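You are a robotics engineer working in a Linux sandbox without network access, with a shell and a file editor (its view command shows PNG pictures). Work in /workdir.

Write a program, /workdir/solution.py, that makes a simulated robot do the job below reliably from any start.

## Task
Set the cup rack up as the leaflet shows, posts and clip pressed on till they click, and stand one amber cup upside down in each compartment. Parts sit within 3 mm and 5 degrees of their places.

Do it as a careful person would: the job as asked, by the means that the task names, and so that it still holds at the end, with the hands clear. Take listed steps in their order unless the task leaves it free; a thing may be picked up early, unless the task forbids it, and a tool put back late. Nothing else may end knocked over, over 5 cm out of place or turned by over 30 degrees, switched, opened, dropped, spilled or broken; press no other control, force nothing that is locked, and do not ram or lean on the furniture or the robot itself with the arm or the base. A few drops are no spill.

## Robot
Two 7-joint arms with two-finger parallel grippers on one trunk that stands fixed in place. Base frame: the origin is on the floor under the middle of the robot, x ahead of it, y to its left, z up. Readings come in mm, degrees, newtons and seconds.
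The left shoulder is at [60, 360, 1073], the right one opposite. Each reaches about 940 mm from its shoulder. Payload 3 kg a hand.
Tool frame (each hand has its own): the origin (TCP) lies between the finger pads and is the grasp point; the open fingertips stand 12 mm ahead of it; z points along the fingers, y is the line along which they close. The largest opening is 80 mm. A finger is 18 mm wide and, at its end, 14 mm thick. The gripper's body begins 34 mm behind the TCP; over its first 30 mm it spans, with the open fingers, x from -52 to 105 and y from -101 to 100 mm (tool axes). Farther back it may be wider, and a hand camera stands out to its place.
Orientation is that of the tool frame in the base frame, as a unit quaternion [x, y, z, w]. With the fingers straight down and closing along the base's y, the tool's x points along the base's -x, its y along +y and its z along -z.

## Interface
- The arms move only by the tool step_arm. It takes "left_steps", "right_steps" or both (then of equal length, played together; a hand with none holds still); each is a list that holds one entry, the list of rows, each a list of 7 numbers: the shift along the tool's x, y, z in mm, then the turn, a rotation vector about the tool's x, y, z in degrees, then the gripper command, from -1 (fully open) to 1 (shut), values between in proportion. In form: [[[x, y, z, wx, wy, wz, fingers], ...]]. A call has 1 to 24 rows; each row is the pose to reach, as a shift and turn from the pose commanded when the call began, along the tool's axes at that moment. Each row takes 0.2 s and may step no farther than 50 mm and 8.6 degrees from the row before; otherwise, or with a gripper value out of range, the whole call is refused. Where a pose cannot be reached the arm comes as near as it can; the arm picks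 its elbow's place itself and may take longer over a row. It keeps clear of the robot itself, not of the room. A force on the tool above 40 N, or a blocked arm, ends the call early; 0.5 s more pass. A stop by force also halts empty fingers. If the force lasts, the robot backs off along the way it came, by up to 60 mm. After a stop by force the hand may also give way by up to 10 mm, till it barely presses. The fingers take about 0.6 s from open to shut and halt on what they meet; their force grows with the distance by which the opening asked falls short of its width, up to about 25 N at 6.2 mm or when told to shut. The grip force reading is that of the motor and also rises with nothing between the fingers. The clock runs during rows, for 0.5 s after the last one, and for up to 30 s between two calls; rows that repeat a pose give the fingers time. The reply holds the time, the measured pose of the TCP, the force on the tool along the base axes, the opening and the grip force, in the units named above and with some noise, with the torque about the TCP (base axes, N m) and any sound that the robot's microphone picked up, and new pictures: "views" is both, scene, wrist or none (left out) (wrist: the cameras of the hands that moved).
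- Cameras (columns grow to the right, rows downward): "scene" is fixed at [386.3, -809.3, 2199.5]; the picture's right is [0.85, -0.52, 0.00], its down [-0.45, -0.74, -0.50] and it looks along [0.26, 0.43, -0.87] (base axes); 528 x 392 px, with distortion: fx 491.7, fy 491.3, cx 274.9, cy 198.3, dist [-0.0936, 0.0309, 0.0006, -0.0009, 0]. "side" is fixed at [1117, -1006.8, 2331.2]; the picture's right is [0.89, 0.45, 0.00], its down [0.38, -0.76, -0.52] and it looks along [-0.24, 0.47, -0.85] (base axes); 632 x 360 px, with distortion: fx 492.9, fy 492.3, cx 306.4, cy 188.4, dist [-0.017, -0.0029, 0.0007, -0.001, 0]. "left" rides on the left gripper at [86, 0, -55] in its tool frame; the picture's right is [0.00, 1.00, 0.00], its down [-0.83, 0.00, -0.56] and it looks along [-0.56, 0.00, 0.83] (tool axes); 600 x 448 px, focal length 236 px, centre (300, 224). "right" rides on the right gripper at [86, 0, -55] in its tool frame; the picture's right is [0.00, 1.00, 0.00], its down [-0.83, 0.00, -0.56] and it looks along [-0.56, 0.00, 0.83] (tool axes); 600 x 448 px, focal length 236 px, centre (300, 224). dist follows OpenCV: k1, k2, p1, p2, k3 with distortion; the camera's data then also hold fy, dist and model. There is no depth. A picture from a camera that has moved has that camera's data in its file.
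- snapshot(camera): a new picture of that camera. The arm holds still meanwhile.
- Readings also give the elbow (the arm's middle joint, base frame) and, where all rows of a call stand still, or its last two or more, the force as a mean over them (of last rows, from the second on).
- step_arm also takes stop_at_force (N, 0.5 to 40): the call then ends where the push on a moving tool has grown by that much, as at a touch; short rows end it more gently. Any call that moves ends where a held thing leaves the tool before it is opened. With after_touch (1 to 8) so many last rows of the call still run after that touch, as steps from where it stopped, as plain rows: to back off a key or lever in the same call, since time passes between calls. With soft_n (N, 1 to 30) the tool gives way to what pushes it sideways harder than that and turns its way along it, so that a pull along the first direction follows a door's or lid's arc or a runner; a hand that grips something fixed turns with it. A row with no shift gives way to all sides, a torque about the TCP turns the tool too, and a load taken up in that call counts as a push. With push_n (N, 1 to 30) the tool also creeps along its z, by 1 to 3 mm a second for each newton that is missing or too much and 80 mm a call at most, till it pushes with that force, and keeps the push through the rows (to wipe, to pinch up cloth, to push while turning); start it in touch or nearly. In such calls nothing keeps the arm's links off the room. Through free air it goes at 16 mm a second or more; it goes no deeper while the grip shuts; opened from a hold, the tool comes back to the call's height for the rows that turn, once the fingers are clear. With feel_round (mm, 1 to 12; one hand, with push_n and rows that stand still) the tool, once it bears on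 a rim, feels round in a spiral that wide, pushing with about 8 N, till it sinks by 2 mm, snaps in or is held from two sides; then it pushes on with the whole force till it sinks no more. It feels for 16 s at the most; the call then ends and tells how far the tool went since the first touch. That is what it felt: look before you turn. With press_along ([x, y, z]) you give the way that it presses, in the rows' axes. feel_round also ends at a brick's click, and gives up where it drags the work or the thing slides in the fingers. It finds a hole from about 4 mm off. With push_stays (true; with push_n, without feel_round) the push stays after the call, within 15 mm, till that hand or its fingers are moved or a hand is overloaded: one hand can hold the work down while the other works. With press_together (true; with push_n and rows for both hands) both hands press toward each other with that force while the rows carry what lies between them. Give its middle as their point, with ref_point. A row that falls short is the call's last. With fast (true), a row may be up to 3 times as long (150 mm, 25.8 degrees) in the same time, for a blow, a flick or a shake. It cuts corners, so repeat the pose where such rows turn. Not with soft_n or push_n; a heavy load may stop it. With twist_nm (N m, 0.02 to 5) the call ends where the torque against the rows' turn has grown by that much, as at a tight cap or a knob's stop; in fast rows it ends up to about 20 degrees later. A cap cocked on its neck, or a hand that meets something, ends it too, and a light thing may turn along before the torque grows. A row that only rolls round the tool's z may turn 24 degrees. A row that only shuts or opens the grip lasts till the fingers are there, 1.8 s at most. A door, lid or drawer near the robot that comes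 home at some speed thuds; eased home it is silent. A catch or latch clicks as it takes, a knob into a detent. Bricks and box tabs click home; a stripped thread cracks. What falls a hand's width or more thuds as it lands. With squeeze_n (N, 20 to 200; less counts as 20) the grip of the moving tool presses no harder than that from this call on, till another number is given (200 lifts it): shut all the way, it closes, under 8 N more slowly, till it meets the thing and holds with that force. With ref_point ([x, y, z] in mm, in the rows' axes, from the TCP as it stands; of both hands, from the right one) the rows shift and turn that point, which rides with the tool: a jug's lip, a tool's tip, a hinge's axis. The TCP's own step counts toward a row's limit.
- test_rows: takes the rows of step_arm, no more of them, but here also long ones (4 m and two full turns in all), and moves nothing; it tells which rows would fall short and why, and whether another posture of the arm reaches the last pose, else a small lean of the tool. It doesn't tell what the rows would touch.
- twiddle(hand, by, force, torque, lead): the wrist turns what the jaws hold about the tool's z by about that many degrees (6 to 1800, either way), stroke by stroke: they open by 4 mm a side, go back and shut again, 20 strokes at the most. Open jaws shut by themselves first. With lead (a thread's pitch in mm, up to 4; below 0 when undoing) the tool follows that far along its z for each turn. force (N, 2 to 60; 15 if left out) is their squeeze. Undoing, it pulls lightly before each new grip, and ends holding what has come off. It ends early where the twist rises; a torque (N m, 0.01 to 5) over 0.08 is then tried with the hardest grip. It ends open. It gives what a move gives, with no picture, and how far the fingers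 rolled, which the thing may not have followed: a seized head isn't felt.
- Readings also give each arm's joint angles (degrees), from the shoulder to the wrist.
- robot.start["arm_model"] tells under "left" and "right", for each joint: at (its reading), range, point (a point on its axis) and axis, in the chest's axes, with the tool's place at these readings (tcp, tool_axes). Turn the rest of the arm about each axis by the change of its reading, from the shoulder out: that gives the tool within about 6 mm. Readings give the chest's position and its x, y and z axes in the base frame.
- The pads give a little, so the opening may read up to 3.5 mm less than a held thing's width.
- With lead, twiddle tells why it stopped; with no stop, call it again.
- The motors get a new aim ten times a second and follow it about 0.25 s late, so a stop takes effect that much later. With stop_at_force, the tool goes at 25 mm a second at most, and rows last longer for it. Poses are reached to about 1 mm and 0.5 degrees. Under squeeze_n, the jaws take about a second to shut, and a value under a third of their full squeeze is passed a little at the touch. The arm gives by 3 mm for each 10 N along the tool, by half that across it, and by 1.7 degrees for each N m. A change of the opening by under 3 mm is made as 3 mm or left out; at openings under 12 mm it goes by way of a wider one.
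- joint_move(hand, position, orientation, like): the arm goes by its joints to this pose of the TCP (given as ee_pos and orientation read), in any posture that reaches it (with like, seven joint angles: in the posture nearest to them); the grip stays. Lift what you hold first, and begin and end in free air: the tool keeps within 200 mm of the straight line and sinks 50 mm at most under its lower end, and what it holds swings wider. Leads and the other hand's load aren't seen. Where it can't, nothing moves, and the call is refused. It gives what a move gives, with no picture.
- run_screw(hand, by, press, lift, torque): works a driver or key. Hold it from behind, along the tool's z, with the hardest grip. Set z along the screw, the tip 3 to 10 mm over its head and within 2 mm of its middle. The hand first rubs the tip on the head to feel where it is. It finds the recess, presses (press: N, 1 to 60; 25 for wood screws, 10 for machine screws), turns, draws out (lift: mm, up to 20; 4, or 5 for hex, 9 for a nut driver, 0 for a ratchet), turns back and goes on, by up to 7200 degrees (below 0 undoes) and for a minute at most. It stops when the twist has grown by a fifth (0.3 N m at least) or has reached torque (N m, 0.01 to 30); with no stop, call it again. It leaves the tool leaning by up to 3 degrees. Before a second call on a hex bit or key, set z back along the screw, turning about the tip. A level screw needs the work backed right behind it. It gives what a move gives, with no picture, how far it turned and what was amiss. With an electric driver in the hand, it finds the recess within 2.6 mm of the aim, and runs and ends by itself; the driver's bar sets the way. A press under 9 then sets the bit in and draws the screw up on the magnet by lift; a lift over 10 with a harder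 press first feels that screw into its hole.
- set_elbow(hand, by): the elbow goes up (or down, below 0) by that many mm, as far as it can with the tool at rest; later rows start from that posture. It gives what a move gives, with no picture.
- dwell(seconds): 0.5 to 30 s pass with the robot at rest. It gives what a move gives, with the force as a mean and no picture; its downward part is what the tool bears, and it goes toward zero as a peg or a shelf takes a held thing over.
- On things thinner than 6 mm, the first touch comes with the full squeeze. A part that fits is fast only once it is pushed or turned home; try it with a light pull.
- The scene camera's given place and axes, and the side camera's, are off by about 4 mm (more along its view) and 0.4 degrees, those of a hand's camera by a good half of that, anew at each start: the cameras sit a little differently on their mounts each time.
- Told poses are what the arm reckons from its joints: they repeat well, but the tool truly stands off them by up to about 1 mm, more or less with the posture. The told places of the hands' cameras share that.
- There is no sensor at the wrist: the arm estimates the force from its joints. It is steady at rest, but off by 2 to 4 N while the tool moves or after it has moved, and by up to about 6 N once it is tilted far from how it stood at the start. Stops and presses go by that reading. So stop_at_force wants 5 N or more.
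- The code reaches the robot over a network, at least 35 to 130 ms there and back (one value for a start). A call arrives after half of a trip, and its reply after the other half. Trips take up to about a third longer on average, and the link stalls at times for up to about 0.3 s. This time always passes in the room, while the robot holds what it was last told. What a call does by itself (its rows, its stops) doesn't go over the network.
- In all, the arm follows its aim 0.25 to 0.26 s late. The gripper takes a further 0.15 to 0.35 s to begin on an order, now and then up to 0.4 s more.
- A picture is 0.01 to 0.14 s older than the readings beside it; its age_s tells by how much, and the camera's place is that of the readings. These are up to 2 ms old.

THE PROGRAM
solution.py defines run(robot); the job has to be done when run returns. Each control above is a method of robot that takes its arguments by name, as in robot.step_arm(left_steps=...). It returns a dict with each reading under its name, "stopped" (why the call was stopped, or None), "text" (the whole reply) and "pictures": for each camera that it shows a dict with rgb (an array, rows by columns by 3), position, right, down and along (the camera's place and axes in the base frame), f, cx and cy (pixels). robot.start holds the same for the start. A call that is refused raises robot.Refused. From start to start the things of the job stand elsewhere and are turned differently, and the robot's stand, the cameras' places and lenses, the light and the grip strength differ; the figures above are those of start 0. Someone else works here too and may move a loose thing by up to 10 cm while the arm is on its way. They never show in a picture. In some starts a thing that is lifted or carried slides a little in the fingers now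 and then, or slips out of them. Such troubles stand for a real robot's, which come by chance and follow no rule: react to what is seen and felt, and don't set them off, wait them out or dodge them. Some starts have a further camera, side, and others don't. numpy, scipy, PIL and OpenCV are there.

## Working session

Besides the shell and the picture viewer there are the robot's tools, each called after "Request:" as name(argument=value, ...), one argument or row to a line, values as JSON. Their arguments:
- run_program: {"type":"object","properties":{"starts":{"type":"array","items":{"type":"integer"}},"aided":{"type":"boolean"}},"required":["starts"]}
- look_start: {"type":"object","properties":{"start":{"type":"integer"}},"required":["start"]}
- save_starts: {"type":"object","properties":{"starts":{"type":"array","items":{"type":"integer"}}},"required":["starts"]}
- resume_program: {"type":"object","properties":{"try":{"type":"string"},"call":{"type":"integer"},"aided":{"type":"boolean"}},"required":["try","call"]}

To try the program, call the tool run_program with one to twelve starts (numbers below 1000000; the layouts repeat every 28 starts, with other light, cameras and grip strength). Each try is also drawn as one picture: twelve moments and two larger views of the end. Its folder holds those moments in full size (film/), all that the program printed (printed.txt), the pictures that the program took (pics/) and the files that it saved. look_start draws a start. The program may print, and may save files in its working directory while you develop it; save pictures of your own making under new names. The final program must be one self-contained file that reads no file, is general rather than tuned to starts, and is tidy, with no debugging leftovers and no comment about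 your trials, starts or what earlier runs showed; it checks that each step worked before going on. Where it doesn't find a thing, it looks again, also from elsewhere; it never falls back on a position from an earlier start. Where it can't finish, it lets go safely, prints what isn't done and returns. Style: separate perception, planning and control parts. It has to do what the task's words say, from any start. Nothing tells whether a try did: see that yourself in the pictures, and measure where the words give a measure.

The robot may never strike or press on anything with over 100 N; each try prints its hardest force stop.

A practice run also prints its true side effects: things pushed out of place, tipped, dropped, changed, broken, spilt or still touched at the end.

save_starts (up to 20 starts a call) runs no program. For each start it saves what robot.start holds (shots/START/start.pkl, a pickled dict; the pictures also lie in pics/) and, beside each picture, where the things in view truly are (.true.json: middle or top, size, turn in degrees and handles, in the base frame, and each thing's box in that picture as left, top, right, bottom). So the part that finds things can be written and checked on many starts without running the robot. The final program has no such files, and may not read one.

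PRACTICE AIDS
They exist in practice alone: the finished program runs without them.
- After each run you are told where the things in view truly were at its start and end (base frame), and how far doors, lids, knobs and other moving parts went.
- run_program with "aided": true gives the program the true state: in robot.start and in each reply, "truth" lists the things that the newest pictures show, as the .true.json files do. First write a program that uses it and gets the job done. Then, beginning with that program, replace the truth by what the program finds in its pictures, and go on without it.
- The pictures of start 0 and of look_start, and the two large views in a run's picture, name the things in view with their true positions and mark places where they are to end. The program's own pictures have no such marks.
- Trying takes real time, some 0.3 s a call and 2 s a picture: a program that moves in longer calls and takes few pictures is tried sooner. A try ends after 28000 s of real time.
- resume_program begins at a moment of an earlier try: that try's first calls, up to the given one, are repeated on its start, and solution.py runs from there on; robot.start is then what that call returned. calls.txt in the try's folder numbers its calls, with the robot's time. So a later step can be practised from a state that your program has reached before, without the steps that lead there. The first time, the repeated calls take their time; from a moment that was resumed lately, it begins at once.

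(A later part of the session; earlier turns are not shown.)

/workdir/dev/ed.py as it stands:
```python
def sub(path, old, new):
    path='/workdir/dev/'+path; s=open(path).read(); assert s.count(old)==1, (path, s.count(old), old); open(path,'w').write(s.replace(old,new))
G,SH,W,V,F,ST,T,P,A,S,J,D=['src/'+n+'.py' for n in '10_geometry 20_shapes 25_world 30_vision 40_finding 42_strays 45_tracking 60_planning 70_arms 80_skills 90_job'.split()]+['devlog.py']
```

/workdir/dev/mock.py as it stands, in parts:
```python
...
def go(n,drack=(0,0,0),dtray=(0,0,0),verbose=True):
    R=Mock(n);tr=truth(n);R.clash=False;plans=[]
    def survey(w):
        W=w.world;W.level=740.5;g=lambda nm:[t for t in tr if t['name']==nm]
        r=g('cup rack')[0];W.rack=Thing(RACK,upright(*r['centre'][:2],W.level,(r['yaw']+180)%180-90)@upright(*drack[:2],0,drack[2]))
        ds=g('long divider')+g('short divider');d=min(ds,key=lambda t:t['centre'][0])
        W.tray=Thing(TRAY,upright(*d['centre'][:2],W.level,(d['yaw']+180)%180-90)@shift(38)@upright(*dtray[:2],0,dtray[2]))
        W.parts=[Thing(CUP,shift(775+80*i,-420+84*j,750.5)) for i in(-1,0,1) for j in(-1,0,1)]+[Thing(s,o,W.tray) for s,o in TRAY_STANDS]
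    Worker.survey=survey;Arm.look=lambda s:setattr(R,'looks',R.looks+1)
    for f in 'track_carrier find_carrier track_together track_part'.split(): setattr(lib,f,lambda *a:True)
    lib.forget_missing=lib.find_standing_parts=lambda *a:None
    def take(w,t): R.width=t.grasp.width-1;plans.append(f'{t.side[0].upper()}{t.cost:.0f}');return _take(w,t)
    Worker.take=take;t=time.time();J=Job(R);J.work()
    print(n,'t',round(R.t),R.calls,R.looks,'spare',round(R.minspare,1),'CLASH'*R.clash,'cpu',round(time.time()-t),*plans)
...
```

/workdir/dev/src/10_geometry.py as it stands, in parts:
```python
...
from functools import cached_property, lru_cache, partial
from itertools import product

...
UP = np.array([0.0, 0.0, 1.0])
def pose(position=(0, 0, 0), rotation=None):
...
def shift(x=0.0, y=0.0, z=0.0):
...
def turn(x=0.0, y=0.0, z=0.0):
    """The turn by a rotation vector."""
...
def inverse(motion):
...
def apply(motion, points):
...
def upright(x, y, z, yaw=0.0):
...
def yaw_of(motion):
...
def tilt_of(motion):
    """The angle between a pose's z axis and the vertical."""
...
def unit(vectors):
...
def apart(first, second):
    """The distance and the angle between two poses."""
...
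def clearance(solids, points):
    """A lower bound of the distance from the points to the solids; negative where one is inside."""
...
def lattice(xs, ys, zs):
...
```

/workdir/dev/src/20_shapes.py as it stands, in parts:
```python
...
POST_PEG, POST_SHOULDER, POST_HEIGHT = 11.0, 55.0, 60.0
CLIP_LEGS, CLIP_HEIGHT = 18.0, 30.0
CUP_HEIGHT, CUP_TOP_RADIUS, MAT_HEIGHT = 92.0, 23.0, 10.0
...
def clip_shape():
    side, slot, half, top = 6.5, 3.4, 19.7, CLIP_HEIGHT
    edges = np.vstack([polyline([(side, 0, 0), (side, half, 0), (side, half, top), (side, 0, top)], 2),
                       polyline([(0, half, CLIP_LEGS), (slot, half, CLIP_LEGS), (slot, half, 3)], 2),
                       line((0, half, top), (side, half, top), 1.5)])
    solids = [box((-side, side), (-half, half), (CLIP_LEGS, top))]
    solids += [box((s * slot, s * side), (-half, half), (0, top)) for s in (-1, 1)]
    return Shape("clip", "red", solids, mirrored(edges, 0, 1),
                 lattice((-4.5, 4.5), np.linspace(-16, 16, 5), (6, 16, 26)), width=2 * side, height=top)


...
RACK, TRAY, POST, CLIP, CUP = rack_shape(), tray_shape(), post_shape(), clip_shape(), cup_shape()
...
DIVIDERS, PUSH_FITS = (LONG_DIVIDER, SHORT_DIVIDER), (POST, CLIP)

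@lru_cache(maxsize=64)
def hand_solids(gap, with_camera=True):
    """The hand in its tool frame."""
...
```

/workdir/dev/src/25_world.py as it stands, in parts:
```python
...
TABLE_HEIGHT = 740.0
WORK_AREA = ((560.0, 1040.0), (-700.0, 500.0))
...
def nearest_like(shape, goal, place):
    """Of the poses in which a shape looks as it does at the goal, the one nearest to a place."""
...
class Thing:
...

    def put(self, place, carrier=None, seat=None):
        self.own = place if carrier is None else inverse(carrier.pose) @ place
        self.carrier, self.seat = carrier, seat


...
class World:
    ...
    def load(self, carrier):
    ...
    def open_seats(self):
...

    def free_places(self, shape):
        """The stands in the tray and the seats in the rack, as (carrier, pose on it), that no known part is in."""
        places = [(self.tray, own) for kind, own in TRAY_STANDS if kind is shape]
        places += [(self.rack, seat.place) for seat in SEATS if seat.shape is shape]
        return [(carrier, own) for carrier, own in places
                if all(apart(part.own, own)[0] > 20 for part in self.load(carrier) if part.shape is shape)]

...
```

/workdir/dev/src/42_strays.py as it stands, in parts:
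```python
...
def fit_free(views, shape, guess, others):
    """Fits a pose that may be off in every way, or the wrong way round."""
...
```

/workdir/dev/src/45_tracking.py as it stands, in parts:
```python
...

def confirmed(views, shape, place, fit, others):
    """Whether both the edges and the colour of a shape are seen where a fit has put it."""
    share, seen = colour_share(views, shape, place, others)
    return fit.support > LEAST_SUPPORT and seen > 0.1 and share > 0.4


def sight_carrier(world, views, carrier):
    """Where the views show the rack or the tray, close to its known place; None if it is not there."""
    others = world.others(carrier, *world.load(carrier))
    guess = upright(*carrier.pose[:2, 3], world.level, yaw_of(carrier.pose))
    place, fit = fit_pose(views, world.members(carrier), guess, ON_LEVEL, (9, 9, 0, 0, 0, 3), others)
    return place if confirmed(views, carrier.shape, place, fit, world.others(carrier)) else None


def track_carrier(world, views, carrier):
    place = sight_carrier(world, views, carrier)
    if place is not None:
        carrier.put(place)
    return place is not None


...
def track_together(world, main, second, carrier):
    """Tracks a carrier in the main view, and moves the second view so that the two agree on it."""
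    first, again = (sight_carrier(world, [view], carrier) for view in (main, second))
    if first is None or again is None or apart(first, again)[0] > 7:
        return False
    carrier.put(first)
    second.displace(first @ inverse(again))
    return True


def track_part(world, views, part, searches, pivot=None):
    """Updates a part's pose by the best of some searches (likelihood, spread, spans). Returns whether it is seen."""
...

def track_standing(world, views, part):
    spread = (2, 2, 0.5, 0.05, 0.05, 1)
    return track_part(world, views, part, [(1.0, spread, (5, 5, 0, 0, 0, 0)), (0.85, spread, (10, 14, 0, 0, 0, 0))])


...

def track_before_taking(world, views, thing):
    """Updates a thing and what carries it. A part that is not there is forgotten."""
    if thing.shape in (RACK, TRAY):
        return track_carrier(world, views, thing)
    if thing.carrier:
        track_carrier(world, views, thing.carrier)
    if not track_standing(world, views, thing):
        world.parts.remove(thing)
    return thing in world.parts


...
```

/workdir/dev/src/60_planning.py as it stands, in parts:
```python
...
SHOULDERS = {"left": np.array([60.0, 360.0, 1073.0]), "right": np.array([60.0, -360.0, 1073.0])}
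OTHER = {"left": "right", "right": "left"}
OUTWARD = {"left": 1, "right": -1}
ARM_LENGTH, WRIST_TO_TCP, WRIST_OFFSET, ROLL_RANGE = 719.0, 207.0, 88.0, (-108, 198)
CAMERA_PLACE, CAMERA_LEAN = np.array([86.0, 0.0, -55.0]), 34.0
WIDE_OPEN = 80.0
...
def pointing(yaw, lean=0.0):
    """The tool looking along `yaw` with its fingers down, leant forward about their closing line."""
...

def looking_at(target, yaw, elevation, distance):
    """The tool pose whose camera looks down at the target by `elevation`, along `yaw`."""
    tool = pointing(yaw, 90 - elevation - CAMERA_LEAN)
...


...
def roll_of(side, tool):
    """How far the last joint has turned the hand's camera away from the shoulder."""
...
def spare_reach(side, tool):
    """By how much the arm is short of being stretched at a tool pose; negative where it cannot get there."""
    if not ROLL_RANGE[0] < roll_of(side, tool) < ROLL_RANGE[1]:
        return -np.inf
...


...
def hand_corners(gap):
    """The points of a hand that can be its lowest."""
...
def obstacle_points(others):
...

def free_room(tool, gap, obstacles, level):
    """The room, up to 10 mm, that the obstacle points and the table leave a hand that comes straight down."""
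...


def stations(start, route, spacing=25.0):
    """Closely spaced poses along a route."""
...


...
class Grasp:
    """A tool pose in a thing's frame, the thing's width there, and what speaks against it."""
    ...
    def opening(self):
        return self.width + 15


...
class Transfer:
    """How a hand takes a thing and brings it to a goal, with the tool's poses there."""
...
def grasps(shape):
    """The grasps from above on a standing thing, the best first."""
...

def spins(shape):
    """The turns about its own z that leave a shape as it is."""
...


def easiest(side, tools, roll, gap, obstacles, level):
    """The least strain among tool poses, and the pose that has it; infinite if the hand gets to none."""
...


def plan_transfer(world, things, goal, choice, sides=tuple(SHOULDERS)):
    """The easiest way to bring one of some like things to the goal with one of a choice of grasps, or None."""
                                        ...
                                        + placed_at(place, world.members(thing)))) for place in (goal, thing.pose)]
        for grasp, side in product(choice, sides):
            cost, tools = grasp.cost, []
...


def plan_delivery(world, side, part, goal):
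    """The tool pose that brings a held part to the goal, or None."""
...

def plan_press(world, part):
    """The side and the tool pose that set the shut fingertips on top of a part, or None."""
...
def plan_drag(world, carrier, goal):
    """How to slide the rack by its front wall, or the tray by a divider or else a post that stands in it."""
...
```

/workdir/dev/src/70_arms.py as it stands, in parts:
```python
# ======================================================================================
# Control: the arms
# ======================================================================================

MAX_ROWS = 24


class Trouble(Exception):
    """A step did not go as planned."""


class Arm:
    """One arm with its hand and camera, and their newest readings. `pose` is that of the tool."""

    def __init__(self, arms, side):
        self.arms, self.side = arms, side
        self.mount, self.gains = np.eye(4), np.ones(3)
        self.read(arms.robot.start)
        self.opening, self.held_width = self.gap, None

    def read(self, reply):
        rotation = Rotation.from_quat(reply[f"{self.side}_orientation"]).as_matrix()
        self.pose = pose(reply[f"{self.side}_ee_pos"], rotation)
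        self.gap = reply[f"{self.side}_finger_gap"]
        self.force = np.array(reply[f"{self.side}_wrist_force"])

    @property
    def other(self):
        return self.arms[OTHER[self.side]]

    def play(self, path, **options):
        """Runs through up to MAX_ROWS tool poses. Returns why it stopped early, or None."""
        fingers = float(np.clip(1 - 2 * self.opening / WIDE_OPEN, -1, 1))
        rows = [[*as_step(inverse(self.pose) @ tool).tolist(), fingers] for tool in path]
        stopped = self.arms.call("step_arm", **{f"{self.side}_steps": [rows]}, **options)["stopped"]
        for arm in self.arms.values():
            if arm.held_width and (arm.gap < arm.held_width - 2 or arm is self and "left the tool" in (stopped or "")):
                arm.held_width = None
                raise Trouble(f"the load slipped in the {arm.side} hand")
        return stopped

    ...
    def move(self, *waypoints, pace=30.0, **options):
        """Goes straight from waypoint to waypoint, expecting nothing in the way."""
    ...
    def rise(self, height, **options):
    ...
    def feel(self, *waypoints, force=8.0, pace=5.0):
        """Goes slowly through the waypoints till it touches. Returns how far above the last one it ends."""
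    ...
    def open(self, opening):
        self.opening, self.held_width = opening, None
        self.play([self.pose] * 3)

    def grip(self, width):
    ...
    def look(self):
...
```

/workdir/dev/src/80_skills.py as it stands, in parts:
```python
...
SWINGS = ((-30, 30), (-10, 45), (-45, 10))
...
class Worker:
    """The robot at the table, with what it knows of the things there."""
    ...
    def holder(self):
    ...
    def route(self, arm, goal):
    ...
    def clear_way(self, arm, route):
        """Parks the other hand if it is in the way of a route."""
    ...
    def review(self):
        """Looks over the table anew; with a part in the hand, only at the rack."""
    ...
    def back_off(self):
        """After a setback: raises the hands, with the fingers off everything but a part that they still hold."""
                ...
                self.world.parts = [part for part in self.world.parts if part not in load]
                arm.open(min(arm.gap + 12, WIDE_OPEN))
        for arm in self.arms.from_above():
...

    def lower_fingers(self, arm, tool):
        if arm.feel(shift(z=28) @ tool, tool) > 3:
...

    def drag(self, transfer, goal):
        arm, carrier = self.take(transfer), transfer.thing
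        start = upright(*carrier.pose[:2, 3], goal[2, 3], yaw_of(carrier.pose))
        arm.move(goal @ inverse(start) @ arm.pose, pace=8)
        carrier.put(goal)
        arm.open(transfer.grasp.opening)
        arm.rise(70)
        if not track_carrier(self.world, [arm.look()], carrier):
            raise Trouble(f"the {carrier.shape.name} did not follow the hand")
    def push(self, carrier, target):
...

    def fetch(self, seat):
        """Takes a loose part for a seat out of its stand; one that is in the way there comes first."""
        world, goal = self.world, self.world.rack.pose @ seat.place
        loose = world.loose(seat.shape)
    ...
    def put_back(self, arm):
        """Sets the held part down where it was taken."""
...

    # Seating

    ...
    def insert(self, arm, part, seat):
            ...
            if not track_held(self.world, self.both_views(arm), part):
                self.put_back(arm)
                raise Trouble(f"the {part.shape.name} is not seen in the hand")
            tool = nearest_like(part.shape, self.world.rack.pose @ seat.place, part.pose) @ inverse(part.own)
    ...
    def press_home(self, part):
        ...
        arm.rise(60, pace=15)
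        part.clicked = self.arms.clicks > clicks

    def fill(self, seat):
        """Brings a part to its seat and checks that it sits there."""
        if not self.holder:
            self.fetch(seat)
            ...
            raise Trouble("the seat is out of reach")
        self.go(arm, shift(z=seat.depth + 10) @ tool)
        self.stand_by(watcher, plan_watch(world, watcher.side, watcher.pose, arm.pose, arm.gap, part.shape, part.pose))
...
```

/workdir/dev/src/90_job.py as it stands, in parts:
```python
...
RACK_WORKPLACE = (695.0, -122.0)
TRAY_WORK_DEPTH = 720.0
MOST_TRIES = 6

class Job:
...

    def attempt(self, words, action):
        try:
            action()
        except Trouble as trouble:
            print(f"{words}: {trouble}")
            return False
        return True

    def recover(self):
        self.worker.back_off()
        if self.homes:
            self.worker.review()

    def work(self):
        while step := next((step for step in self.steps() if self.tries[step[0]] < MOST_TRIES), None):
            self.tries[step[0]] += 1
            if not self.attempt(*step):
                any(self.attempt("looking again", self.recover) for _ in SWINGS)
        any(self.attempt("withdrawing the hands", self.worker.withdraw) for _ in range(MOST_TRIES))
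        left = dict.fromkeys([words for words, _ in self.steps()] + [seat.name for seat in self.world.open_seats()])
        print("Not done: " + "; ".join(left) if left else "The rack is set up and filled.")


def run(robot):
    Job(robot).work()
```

View /tmp/a.png

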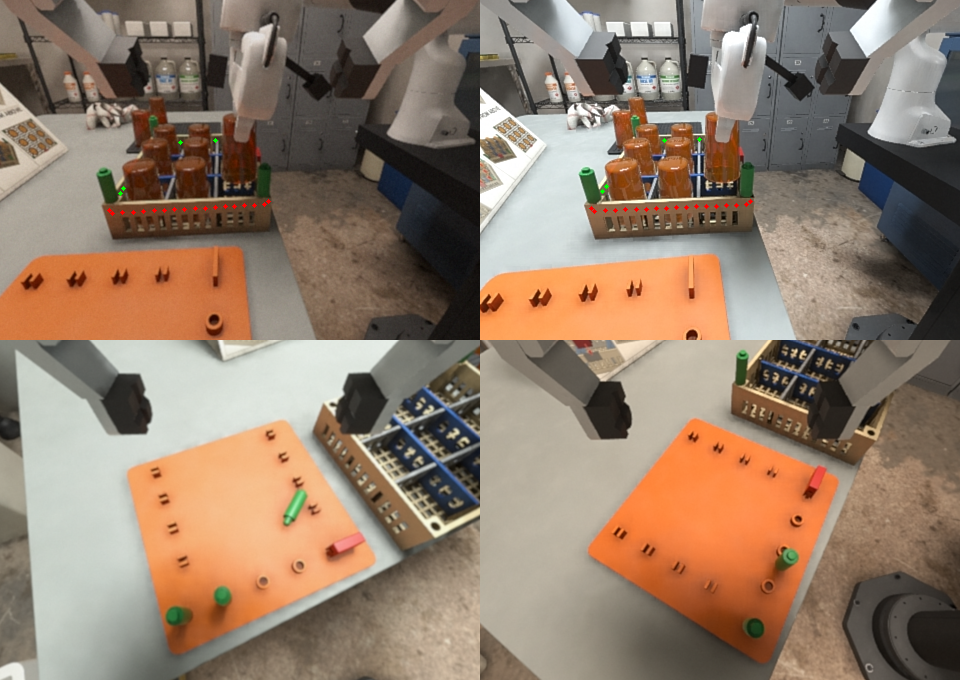

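```bash
cd /workdir/dev; mkdir -p old; cp -r src old/src_011; python3 - <<'E'
from ed import *
def cut(path,a,b,new):
    s=open(path).read();i=s.index(a);j=s.index(b,i) if b else len(s);open(path,'w').write(s[:i]+new+s[j:])
open('ed.py','a').write('''def cut(path,a,b,new):
    path='/workdir/dev/'+path;s=open(path).read();i=s.index(a);j=s.index(b,i) if b else len(s);open(path,'w').write(s[:i]+new+s[j:])
H='src/65_handover.py'
''')
# perception thresholds
sub(T,'def confirmed(views, shape, place, fit, others):','def confirmed(views, shape, place, fit, others, least_colour=0.4):')
sub(T,'share > 0.4\n','share > least_colour\n')
sub(T,'def sight_carrier(world, views, carrier):','def sight_carrier(world, views, carrier, least_colour):')
sub(T,'fit, world.others(carrier)) else None','fit, world.others(carrier), least_colour) else None')
sub(T,'''def track_carrier(world, views, carrier):
    place = sight_carrier(world, views, carrier)''','''def track_carrier(world, views, carrier, least_colour=0.4):
    place = sight_carrier(world, views, carrier, least_colour)''')
sub(T,'sight_carrier(world, [view], carrier) for','sight_carrier(world, [view], carrier, 0.1) for')
sub(T,'''        return track_carrier(world, views, thing)''','''        return track_carrier(world, views, thing, least_colour=0.72)''')
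sub(T,'''    spread = (2, 2, 0.5, 0.05, 0.05, 1)
    return track_part(world, views, part, [(1.0, spread, (5, 5, 0, 0, 0, 0)), (0.85, spread, (10, 14, 0, 0, 0, 0))])''','''    """A part at rest can have been shifted on the level."""
    spread, pivot = (2, 2, 0.5, 0.05, 0.05, 1), upright(*part.middle, yaw_of(part.pose))
    searches = [(1.0, spread, (5, 5, 0, 0, 0, 0)), (0.85, spread, (10, 14, 0, 0, 0, 0))]
    return track_part(world, views, part, searches, pivot)''')
for p in (T,S): s=open(p).read();open(p,'w').write(s.replace('track_standing','track_resting'))
sub(W,'''    def put(self''','''    @property
    def middle(self):
        return apply(self.pose, self.shape.height / 2 * UP)

    def put(self''')
sub(W,'''    def free_places(''','''    def goal(self, seat):
        return self.rack.pose @ seat.place

    def free_places(''')
# planning
cut(P,'def free_room(','def stations(','''def backed_off(tool, distance):
    """The tool drawn back as steeply as it can go without a finger brushing what lies between them."""
    closing = tool[:3, 1]
    return pose(distance * unit(UP - closing[2] * closing)) @ tool


def free_room(tool, gap, obstacles, level):
    """The room, up to 10 mm, that the obstacle points and the table leave a hand that comes from above."""
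    lowest = apply(tool, hand_corners(gap))[:, 2].min()
    near = obstacles[(obstacles[:, 2] > lowest - 10) & (np.abs(obstacles[:, :2] - tool[:2, 3]).max(axis=1) < 150)]
    room = min(lowest - level, 10.0)
    for distance in (0, 12, 30):
        if len(near) and room > 0:
            room = min(room, clearance(hand_solids(gap), apply(inverse(backed_off(tool, distance)), near)))
    return room


''')
sub(P,'''    if not ROLL_RANGE[0] < roll_of(side, tool) < ROLL_RANGE[1]:''','''    if lean_of(tool) > MOST_LEAN or not ROLL_RANGE[0] < roll_of(side, tool) < ROLL_RANGE[1]:''')
sub(P,'''ARM_LENGTH, WRIST_TO_TCP, WRIST_OFFSET, ROLL_RANGE = 719.0, 207.0, 88.0, (-108, 198)''','''ARM_LENGTH, WRIST_TO_TCP, WRIST_OFFSET = 719.0, 207.0, 88.0
ROLL_RANGE, MOST_LEAN = (-108, 198), 58''')
sub(P,'''def looking_at(''','''def lean_of(tool):
    return 180 - tilt_of(tool)


def looking_at(''')
sub(P,'''        return self.width + 15''','''        return min(self.width + 15, WIDE_OPEN)''')
cut(P,'def easiest(','def plan_transfer(','''def strain_of(side, tool, roll=0.0, margin=1.0):
    """How awkward a tool pose is for an arm that would like a certain roll; infinite if it cannot get there."""
    spare, own = spare_reach(side, tool), roll_of(side, tool)
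    if spare < 8 * margin:
        return np.inf
    return 0.4 * max(0, 30 - spare) + 0.01 * abs(own - roll) + 0.1 * max(0, abs(own - 45) - 135)


def easiest(side, tools, roll, gap, obstacles, level, margin=1.0):
    """The least strain among tool poses, and the pose that has it; infinite if the hand gets to none."""
    best = (np.inf, None)
    for strain, k in sorted((strain_of(side, tool, roll, margin), k) for k, tool in enumerate(tools)):
        if strain < best[0]:
            room = free_room(tools[k], gap, obstacles, level)
            if room > 1.5 * margin and strain + max(0, 7 - room) < best[0]:
                best = (strain + max(0, 7 - room), tools[k])
    return best


''')
cut(P,'def plan_delivery(','def plan_press(','''def plan_delivery(world, side, part, own, goal, margin=0.3):
    """The tool pose that brings a part, held at the pose `own` in the tool frame, to the goal; or None."""
    tools = [goal @ spin @ inverse(own) for spin in spins(part.shape)]
    return easiest(side, tools, 0.0, part.shape.width + 10, obstacle_points(world.others(part)), world.level, margin)[1]


''')
sub(P,'''def spins(shape):''','''@lru_cache
def spins(shape):''')
sub(P,'''def plan_transfer(world, things, goal, choice, sides=tuple(SHOULDERS)):''','''def plan_transfer(world, things, goal, choice):''')
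sub(P,'product(choice, sides)','product(choice, SHOULDERS)')
open('src/65_handover.py','w').write('''# ======================================================================================
# Planning: picking up a part that has fallen over, and righting it between the hands
# ======================================================================================

MEETING_POINTS = [(x, y, TABLE_HEIGHT + z) for z in (150, 200) for y in (120, 0, -120) for x in (740, 690)]


@dataclass
class Handover:
    """The tool poses at which the other hand takes a part over, and its grasp."""
    give: np.ndarray
    take: np.ndarray
    grasp: Grasp


@lru_cache
def all_grasps(shape):
    """The grasps on a part from all sides, but for its spins."""
    middle, found = shape.height / 2, []
    if shape.rounds:
        for z in (20, 33, 46) if shape is POST else (16, 38, 60, 78):
            width = shape.width if shape is POST else 2 * np.interp(z, shape.rounds[0][1::2], shape.rounds[0][::2])
            found += [(shift(z=z) @ pointing(0, lean), width, 0.05 * abs(z - middle)) for lean in range(0, 360, 15)]
    else:
        offsets = (0,) if shape is CLIP else (0, 35, -35, 70, -70)
        for y, lean in product(offsets, range(-45, 46, 15)):
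            cost = 0.04 * abs(y) + 0.1 * abs(lean)
            found += [(shift(0, y, shape.height - 9) @ pointing(-90, lean), shape.width, cost),
                      (shift(0, y, 9) @ pointing(-90, 180 + lean), shape.width, cost)]
            found += [(shift(0, y, middle) @ turn(y=90) @ pointing(yaw, lean), shape.height, cost) for yaw in (90, -90)]
    if shape is CLIP:
        found += [(shift(z=z) @ pointing(0, lean), 2 * CLIP_HALF, 0) for z in (7, 15, 23) for lean in range(0, 360, 15)]
    depths = (0, 6, 12) if shape in DIVIDERS else (0, 4, 8)
    return [Grasp(tool @ shift(z=-short), width, cost + 0.4 * short) for tool, width, cost in found for short in depths]


@lru_cache(maxsize=64)
def hand_points(gap):
    """Points that fill a hand."""
    grid = lattice(np.arange(-54, 113, 9), np.arange(-99, 100, 9), np.arange(11, -140, -9))
    inside = [(grid @ planes[:, :3].T + planes[:, 3]).max(axis=1) <= 0 for planes in hand_solids(gap)]
    return grid[np.any(inside, axis=0)]


def plan_meeting(world, part, giver, held, grasp):
    """Where two hands, leaning toward each other, can both be at their grasps on a part; or None."""
    tools = {giver: held.tool, OTHER[giver]: grasp.tool}
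    left, right = tools["left"][:3, 2], tools["right"][:3, 2]
    y, z = unit(right - left), -unit(right + left)
    frame = pose((held.tool + grasp.tool)[:3, 3] / 2, np.c_[np.cross(y, z), y, z])
    obstacles = obstacle_points(world.others(part))
    for yaw, point in product((0, 25, -25), MEETING_POINTS):
        place = upright(*point, yaw) @ inverse(frame)
        if (sum(strain_of(side, place @ tool) for side, tool in tools.items()) < 4.5
                and apply(place, part.shape.skin)[:, 2].min() > world.level + 30
                and clearance(part.shape.solids, apply(inverse(place), obstacles)) > 20
                and all(free_room(shift(z=-15) @ place @ tool, WIDE_OPEN, obstacles, world.level) > 9
                        for tool in tools.values())):
            return Handover(place @ held.tool, place @ grasp.tool, grasp)
    return None


def handovers(world, part, giver, held, choice):
    """The ways to pass a held part to one of a choice of grasps of the other hand, the best first."""
    options = [Grasp(spin @ grasp.tool, grasp.width, grasp.cost + 15 * slant) for grasp in choice
               for spin in spins(part.shape) if (slant := abs(held.tool[:, 2] @ spin @ grasp.tool[:, 2])) < 0.37]
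    giver_points = apply(held.tool, hand_points(held.opening))
    for grasp in sorted(options, key=lambda grasp: grasp.cost)[:400]:
        solids, back = hand_solids(grasp.opening), inverse(grasp.tool)
        if clearance(solids, apply(back, part.shape.skin)) > 3 and clearance(solids, apply(back, giver_points)) > 7:
            if handover := plan_meeting(world, part, giver, held, grasp):
                yield handover


def useful_grasps(world, part, goals):
    """For each hand, the grasps with which it can bring the part to one of the goals."""
    return {side: [grasp for grasp in grasps(part.shape)
                   if any(plan_delivery(world, side, part, inverse(grasp.tool), goal, 2.0) is not None for goal in goals)]
            for side in SHOULDERS}


def plan_handover(world, part, giver, held, useful, twice=True):
    """A handover that gives the other hand a useful grasp, or else the first of two that lead to one; or None."""
    taker = OTHER[giver]
    direct = next(handovers(world, part, giver, held, useful[taker]), None)
    if direct or not twice:
        return direct
    firsts = islice(handovers(world, part, giver, held, all_grasps(part.shape)), 30)
    return next((first for first in firsts if plan_handover(world, part, taker, first.grasp, useful, False)), None)


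def pickups(world, part):
    """The ways in which a hand can take a part as it lies, the easiest first."""
    obstacles, options = obstacle_points(world.others()), []
    for grasp, spin in product(all_grasps(part.shape), spins(part.shape)):
        tool = part.pose @ spin @ grasp.tool
        if lean_of(tool) < 50:
            options += [Transfer(side, part, grasp, tool, tool, grasp.cost + 0.25 * lean_of(tool) + strain_of(side, tool))
                        for side in SHOULDERS]
    found = []
    for option in sorted(options, key=lambda option: option.cost)[:1500]:
        if option.cost < np.inf and len(found) < 60:
            room = free_room(option.take, option.grasp.opening, obstacles, world.level)
            option.cost += 0.3 * max(0, 5 - room)
            found += [option] * bool(room > 1)
    return sorted(found, key=lambda option: option.cost)


def plan_rescue(world, part, goals):
    """How to pick up a part that lies in any way so that it can get to one of the goals; or None."""
    useful, options = useful_grasps(world, part, goals), pickups(world, part)
    for twice, option in [*product([False], options), *product([True], options[:8])]:
        held = Grasp(inverse(part.pose) @ option.take, option.grasp.width, 0)
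        if (any(plan_delivery(world, option.side, part, inverse(held.tool), goal, 2.0) is not None for goal in goals)
                or plan_handover(world, part, option.side, held, useful, twice)):
            return option
    return None


def plan_fetch(world, seats):
    """Which part to take next for like seats, and how. Parts that lie about or are in the way come first."""
    shape, goals = seats[0].shape, [world.goal(seat) for seat in seats]
    loose = sorted(world.loose(shape), key=lambda part: apart(part.pose, goals[0])[0])
    astray = [part for part in loose if part.carrier is world.rack or tilt_of(part.pose) > 6]
    for part in astray:
        if transfer := plan_transfer(world, [part], goals[0], grasps(shape)) or plan_rescue(world, part, goals):
            return transfer
    standing = [part for part in loose if part not in astray]
    transfers = (plan_transfer(world, standing, goal, grasps(shape)) for goal in goals)
    return next(filter(None, chain(transfers, (plan_rescue(world, part, goals) for part in standing))), None)


def plan_laying_down(world, side, part):
    """The tool pose, turned as it is, that lays a held part on the freest spot of the table within reach."""
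    tool, skin = part.carrier.pose, apply(part.pose, part.shape.skin)
    taken = cKDTree(obstacle_points(world.others(part))[:, :2])
    spots = lattice(*[np.arange(low + 100, high - 100, 30) for low, high in WORK_AREA], [world.level])
    moves = [pose(spot - [*part.middle[:2], skin[:, 2].min()]) for spot in spots]
    return max(moves, key=lambda move: taken.query(apply(move, skin)[:, :2])[0].min() - strain_of(side, move @ tool)) @ tool


''')
sub(G,'from itertools import product','from itertools import chain, islice, product')
sub(SH,'CLIP_LEGS, CLIP_HEIGHT = 18.0, 30.0','CLIP_HALF, CLIP_LEGS, CLIP_HEIGHT = 19.7, 18.0, 30.0')
sub(SH,'6.5, 3.4, 19.7, CLIP_HEIGHT','6.5, 3.4, CLIP_HALF, CLIP_HEIGHT')
# skills
cut(S,'    def lower_fingers(','    def drag(','''    def lower_fingers(self, arm, tool, further=0.0):
        if arm.feel(backed_off(tool, 28), backed_off(tool, -further)) > further + 3:
            raise Trouble("the fingers met something on their way down")

    def take(self, transfer):
        """Shuts the fingers on a thing, after a last look from just above it."""
        arm, thing = self.arms[transfer.side], transfer.thing
        grasp = inverse(thing.pose) @ transfer.take
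        arm.opening = transfer.grasp.opening
        self.clear_way(arm, [shift(z=80) @ transfer.take, shift(z=80) @ transfer.leave, transfer.leave])
        self.go(arm, backed_off(transfer.take, 50))
        if not track_before_taking(self.world, [arm.look()], thing):
            raise Trouble(f"the {thing.shape.name} is not where it was")
        self.lower_fingers(arm, thing.pose @ grasp, further=4.0 * (tilt_of(thing.pose) > 45))
        arm.grip(transfer.grasp.width)
        self.taken_at = arm.pose
        return arm

''')
cut(S,'    def fetch(','    # Seating','''    def fetch(self, seats):
        transfer = plan_fetch(self.world, seats)
        if not transfer:
            raise Trouble(f"no {seats[0].shape.name} is in sight and within reach")
        arm, part = self.take(transfer), transfer.thing
        part.put(part.pose, arm)
        arm.rise(25, pace=6)

    def hand_over(self, handover):
        """Passes the held part to the other hand."""
        giver, taker = self.holder, self.holder.other
        part, = self.world.load(giver)
        self.go(giver, handover.give)
        taker.opening = handover.grasp.opening
        taker.move(*self.route(taker, handover.take @ shift(z=-150)), handover.take @ shift(z=-60))
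        planned_for = part.pose
        if not track_passed(self.world, [giver.look(), taker.look()], part):
            raise Trouble(f"the {part.shape.name} is not seen in the hand")
        if apart(nearest_like(part.shape, part.pose, planned_for), planned_for)[1] > 12:
            return
        tool = part.pose @ handover.grasp.tool
        if taker.feel(tool @ shift(z=-35), tool) > 3:
            taker.move(taker.pose @ shift(z=-100), pace=10)
            raise Trouble("the fingers met something on their way to the other hand")
        taker.grip(handover.grasp.width)
        part.put(part.pose, taker)
        self.taken_at = None
        giver.open(giver.gap + 12)
        giver.move(giver.pose @ shift(z=-40), giver.pose @ shift(z=-150), pace=15)

    def release(self, arm):
        arm.open(arm.gap + 11)
        arm.move(backed_off(arm.pose, 60), pace=15)

    def put_down(self):
        """Sets the held part down where its hand took it, or else on a free spot."""
        arm = self.holder
        part, = self.world.load(arm)
        tool = plan_laying_down(self.world, arm.side, part) if self.taken_at is None else self.taken_at
        self.go(arm, shift(z=40) @ tool)
        arm.feel(shift(z=-4) @ tool)
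        self.world.parts.remove(part)
        self.release(arm)

''')
sub(S,'''                self.put_back(arm)
                raise Trouble(f"the {part.shape.name} is not seen''','''                self.put_down()
                raise Trouble(f"the {part.shape.name} is not seen''')
cut(S,'    def fill(','        self.go(arm, shift(z=seat.depth','''    def fill(self, seat, tool):
        """Brings the held part to its seat and checks that it sits there."""
        world, arm, watcher = self.world, self.holder, self.holder.other
        part, = world.load(arm)
''')
s=open(S).read().replace('self.world.rack.pose @ seat.place','self.world.goal(seat)').replace('world.rack.pose @ seat.place','world.goal(seat)');open(S,'w').write(s)
sub(A,'''        self.opening, self.held_width = opening, None
        self.play''','''        self.opening, self.held_width = min(opening, WIDE_OPEN), None
        self.play''')
sub(S,'arm.open(min(arm.gap + 12, WIDE_OPEN))','arm.open(arm.gap + 12)')
# job
cut(J,'MOST_TRIES = 6','    def attempt(','''MOST_SETBACKS, MOST_TRIES = 6, 20


class Job:
    """Works through the leaflet, choosing each step from what is known of the table at that time."""

    def __init__(self, robot):
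        self.worker = Worker(robot)
        self.world = self.worker.world
        self.tries, self.setbacks = Counter(), Counter()
        self.homes, self.inspected = {}, False

    def worth_trying(self, words):
        return self.tries[words] < MOST_TRIES and self.setbacks[words] < MOST_SETBACKS

    def inspect(self):
        self.worker.inspect()
        self.inspected = not self.world.open_seats()

    def draw_near(self, transfer, goal):
        home = self.world.levelled(transfer.thing)
        arm = self.worker.take(transfer)
        self.homes.setdefault(transfer.thing, home)
        self.worker.drag(arm, transfer.thing, goal)

    def slide_back(self, carrier):
        home = pose(self.homes[carrier][:3, 3], self.world.levelled(carrier)[:3, :3])
        transfer = carrier.shape is TRAY and plan_drag(self.world, carrier, home)
        if transfer:
            self.worker.drag(self.worker.take(transfer), carrier, home)
        else:
            self.worker.push(carrier, home[:3, 3])

    def drawing_near(self, carrier):
        """The step, if one is needed, that slides the rack or the tray to where the hands reach all of it."""
        place = self.world.levelled(carrier)
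        if carrier.shape is RACK:
            goal = upright(*RACK_WORKPLACE, self.world.level)
        else:
            goal = place @ shift(min(0, TRAY_WORK_DEPTH - place[0, 3]) / place[0, 0])
        distance, angle = apart(place, goal)
        if (distance > 10 or angle > 4) and (transfer := plan_drag(self.world, carrier, goal)):
            yield f"drawing the {carrier.shape.name} near", partial(self.draw_near, transfer, goal)

    def sliding_back(self, carrier):
        if carrier in self.homes and apart(carrier.pose, self.homes[carrier])[0] > 22:
            yield f"sliding the {carrier.shape.name} back", partial(self.slide_back, carrier)

    def handling(self, arm, due):
        """The steps for a part that is in a hand."""
        worker, world = self.worker, self.world
        part, = world.load(arm)
        seats = [seat for seat in due if seat.shape is part.shape and not world.blocked(seat)]
        for seat in seats:
            if (tool := plan_delivery(world, arm.side, part, part.own, world.goal(seat))) is not None:
                yield seat.name, partial(worker.fill, seat, tool)
        useful = useful_grasps(world, part, [world.goal(seat) for seat in seats])
        if handover := plan_handover(world, part, arm.side, Grasp(inverse(part.own), arm.gap, 0), useful):
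            yield seats[0].name, partial(worker.hand_over, handover)
        yield "putting the held part down", worker.put_down

    def steps(self):
        """The steps that are due, the most urgent first, as (words, action)."""
        worker, world = self.worker, self.world
        if not world.tray:
            yield "finding the rack and the tray", worker.survey
            return
        seats = world.open_seats()
        due = [seat for seat in seats if seat.shape is seats[0].shape and self.worth_trying(seat.name)]
        if worker.holder:
            yield from self.handling(worker.holder, due)
            return
        for part in world.parts:
            if part.seat and part.shape in PUSH_FITS and not part.clicked:
                yield f"the click of the {part.seat.name}", partial(worker.press_home, part)
        if due:
            yield from self.drawing_near(world.rack)
        yield from (self.drawing_near if due and due[0].shape in DIVIDERS else self.sliding_back)(world.tray)
        if due:
            yield due[0].name, partial(worker.fetch, due)
        if not seats and not self.inspected:
            yield "the last check of the cups", self.inspect
        yield from self.sliding_back(world.rack)

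''')
cut(J,'    def attempt(',None,'''    def attempt(self, words, action):
        self.tries[words] += 1
        try:
            action()
        except Trouble as trouble:
            print(f"{words}: {trouble}")
            self.setbacks[words] += 1
            return False
        return True

    def recover(self):
        self.worker.back_off()
        if self.world.tray:
            self.worker.review()

    def work(self):
        while step := next((step for step in self.steps() if self.worth_trying(step[0])), None):
            if not self.attempt(*step):
                any(self.attempt("looking again", self.recover) for _ in SWINGS)
        any(self.attempt("withdrawing the hands", self.worker.withdraw) for _ in range(MOST_SETBACKS))
        left = dict.fromkeys([words for words, _ in self.steps()] + [seat.name for seat in self.world.open_seats()])
        print("Not done: " + "; ".join(left) if left else "The rack is set up and filled.")


def run(robot):
    Job(robot).work()
''')
sub(S,'''    def drag(self, transfer, goal):
        arm, carrier = self.take(transfer), transfer.thing
        start = upright(*carrier.pose[:2, 3], goal[2, 3], yaw_of(carrier.pose))
        arm.move(goal @ inverse(start) @ arm.pose, pace=8)
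        carrier.put(goal)
        arm.open(transfer.grasp.opening)
        arm.rise(70)
''','''    def drag(self, arm, carrier, goal):
        """Slides the rack or the tray, which the hand has taken, over the table."""
        arm.move(goal @ inverse(self.world.levelled(carrier)) @ arm.pose, pace=8)
        carrier.put(goal)
        self.release(arm)
''')
sub(S,'''        part.clicked = self.arms.clicks > clicks

''','''        part.clicked = self.arms.clicks > clicks
        if not part.clicked:
            raise Trouble("none was heard")

''')
sub(W,'''    def free_places(''','''    def blocked(self, seat):
        """Whether a loose part lies in or over a seat."""
        points = [apply(inverse(seat.place) @ part.own, part.shape.skin) for part in self.load(self.rack) if not part.seat]
        return any(clearance(seat.shape.solids, skin * [1, 1, 0] + 20 * UP) < 0 for skin in points)

    def levelled(self, carrier):
        return upright(*carrier.pose[:2, 3], self.level, yaw_of(carrier.pose))

    def free_places(''')
sub(T,'''def track_before_taking(''','''def track_passed(world, views, part):
    """A part that was picked up as it lay may also be the other way round."""
    others = world.others(part)
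    place, fit = fit_free(views, part.shape, part.pose, others)
    seen = confirmed(views, part.shape, place, fit, others)
    if seen:
        part.put(nearest_like(part.shape, place, part.pose), part.carrier)
    return seen


def track_before_taking(''')
sub('mock.py',"track_together track_part'","track_together track_part track_passed'")
E
python3 mock.py 0 2 4 9 12 14 16 | grep -v "is set up"
```

```text
Traceback (most recent call last):
  File "/workdir/dev/mock.py", line 36, in <module>
    for n in map(int,sys.argv[1:]): go(n)
                                    ~~^^^
  File "/workdir/dev/mock.py", line 32, in go
    Worker.take=take;t=time.time();J=Job(R);J.work()
                                            ~~~~~~^^
  File "/workdir/dev/src/90_job.py", line 108, in work
    if not self.attempt(*step):
           ~~~~~~~~~~~~^^^^^^^
  File "/workdir/dev/src/90_job.py", line 94, in attempt
    action()
    ~~~~~~^^
  File "/workdir/dev/src/90_job.py", line 28, in draw_near
    arm = self.worker.take(transfer)
  File "/workdir/dev/mock.py", line 31, in take
    def take(w,t): R.width=t.grasp.width-1;plans.append(f'{t.side[0].upper()}{t.cost:.0f}');return _take(w,t)
                                                                                                   ~~~~~^^^^^
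  File "/workdir/dev/src/80_skills.py", line 148, in take
    if not track_before_taking(self.world, [arm.look()], thing):
           ~~~~~~~~~~~~~~~~~~~^^^^^^^^^^^^^^^^^^^^^^^^^^^^^^^^^
  File "/workdir/dev/src/45_tracking.py", line 94, in track_before_taking
    return track_carrier(world, views, thing, least_colour=0.72)
TypeError: go.<locals>.<lambda>() got an unexpected keyword argument 'least_colour'
```

```bash
cd /workdir/dev; wc -l src/*.py *.py; cat build.sh; cat ed.py; cat mock.py
```

```text
   170 src/10_geometry.py
   158 src/20_shapes.py
   134 src/25_world.py
   238 src/30_vision.py
   111 src/40_finding.py
    94 src/42_strays.py
   122 src/45_tracking.py
   301 src/60_planning.py
   141 src/65_handover.py
   106 src/70_arms.py
   310 src/80_skills.py
   116 src/90_job.py
    37 base.py
    66 devlog.py
    20 e1.py
    21 e2.py
    20 e3.py
    79 e4.py
    32 e5.py
     6 ed.py
    45 geo.py
   111 lib.py
    36 mock.py
    17 montage.py
    10 q.py
    13 score.py
    23 t1.py
    17 t2.py
    10 t3.py
    21 t4.py
    17 t5.py
    15 t6.py
    17 v.py
  2634 total
#!/bin/bash
cd /workdir/dev; cat src/*.py "$@" > ../solution.py; python3 -m py_compile ../solution.py && rm -rf ../__pycache__
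def sub(path, old, new):
    path='/workdir/dev/'+path; s=open(path).read(); assert s.count(old)==1, (path, s.count(old), old); open(path,'w').write(s.replace(old,new))
G,SH,W,V,F,ST,T,P,A,S,J,D=['src/'+n+'.py' for n in '10_geometry 20_shapes 25_world 30_vision 40_finding 42_strays 45_tracking 60_planning 70_arms 80_skills 90_job'.split()]+['devlog.py']
def cut(path,a,b,new):
    path='/workdir/dev/'+path;s=open(path).read();i=s.index(a);j=s.index(b,i) if b else len(s);open(path,'w').write(s[:i]+new+s[j:])
H='src/65_handover.py'
from lib import *
import lib
class Mock:
    class Refused(Exception): pass
    def __init__(s,n):
        s.start=pickle.load(open(f'/workdir/shots/{n}/start.pkl','rb'));s.t=0;s.calls=0;s.looks=0;s.minspare=999
        s.T={h:pose(s.start[h+'_ee_pos'],Rotation.from_quat(s.start[h+'_orientation']).as_matrix()) for h in SHOULDERS};s.gap={h:80. for h in SHOULDERS};s.width=0
    def step_arm(s,left_steps=None,right_steps=None,**kw):
        for h,st in(('left',left_steps),('right',right_steps)):
            if st:
                assert len(st[0])<=24;prev=np.eye(4)
                for r in st[0]:
                    d,a=apart(prev,nudge(r));assert d<=50 and a<=8.6,(d,a);prev=nudge(r)
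                    s.minspare=min(s.minspare,spare_reach(h,s.T[h]@prev))
                    if not arms_clear(h,[s.T[h]@prev],s.T[OTHER[h]],-10): s.clash=True
                s.T[h]=s.T[h]@prev;g=(1-r[6])*40;s.gap[h]=g if g>0 else s.width;s.t+=.2*len(st[0])+.6
        s.calls+=1;r=dict(stopped=None,heard='snap',time=s.t)
        for h in SHOULDERS: r.update({h+'_ee_pos':s.T[h][:3,3],h+'_orientation':Rotation.from_matrix(s.T[h][:3,:3]).as_quat(),h+'_finger_gap':s.gap[h],h+'_wrist_force':[0,0,0]})
        return r
def go(n,drack=(0,0,0),dtray=(0,0,0),verbose=True):
    R=Mock(n);tr=truth(n);R.clash=False;plans=[]
    def survey(w):
        W=w.world;W.level=740.5;g=lambda nm:[t for t in tr if t['name']==nm]
        r=g('cup rack')[0];W.rack=Thing(RACK,upright(*r['centre'][:2],W.level,(r['yaw']+180)%180-90)@upright(*drack[:2],0,drack[2]))
        ds=g('long divider')+g('short divider');d=min(ds,key=lambda t:t['centre'][0])
        W.tray=Thing(TRAY,upright(*d['centre'][:2],W.level,(d['yaw']+180)%180-90)@shift(38)@upright(*dtray[:2],0,dtray[2]))
        W.parts=[Thing(CUP,shift(775+80*i,-420+84*j,750.5)) for i in(-1,0,1) for j in(-1,0,1)]+[Thing(s,o,W.tray) for s,o in TRAY_STANDS]
    Worker.survey=survey;Arm.look=lambda s:setattr(R,'looks',R.looks+1)
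    for f in 'track_carrier find_carrier track_together track_part track_passed'.split(): setattr(lib,f,lambda *a:True)
    lib.forget_missing=lib.find_standing_parts=lambda *a:None
    def take(w,t): R.width=t.grasp.width-1;plans.append(f'{t.side[0].upper()}{t.cost:.0f}');return _take(w,t)
    Worker.take=take;t=time.time();J=Job(R);J.work()
    print(n,'t',round(R.t),R.calls,R.looks,'spare',round(R.minspare,1),'CLASH'*R.clash,'cpu',round(time.time()-t),*plans)
_take=Worker.take
if __name__=='__main__':
    for n in map(int,sys.argv[1:]): go(n)
```

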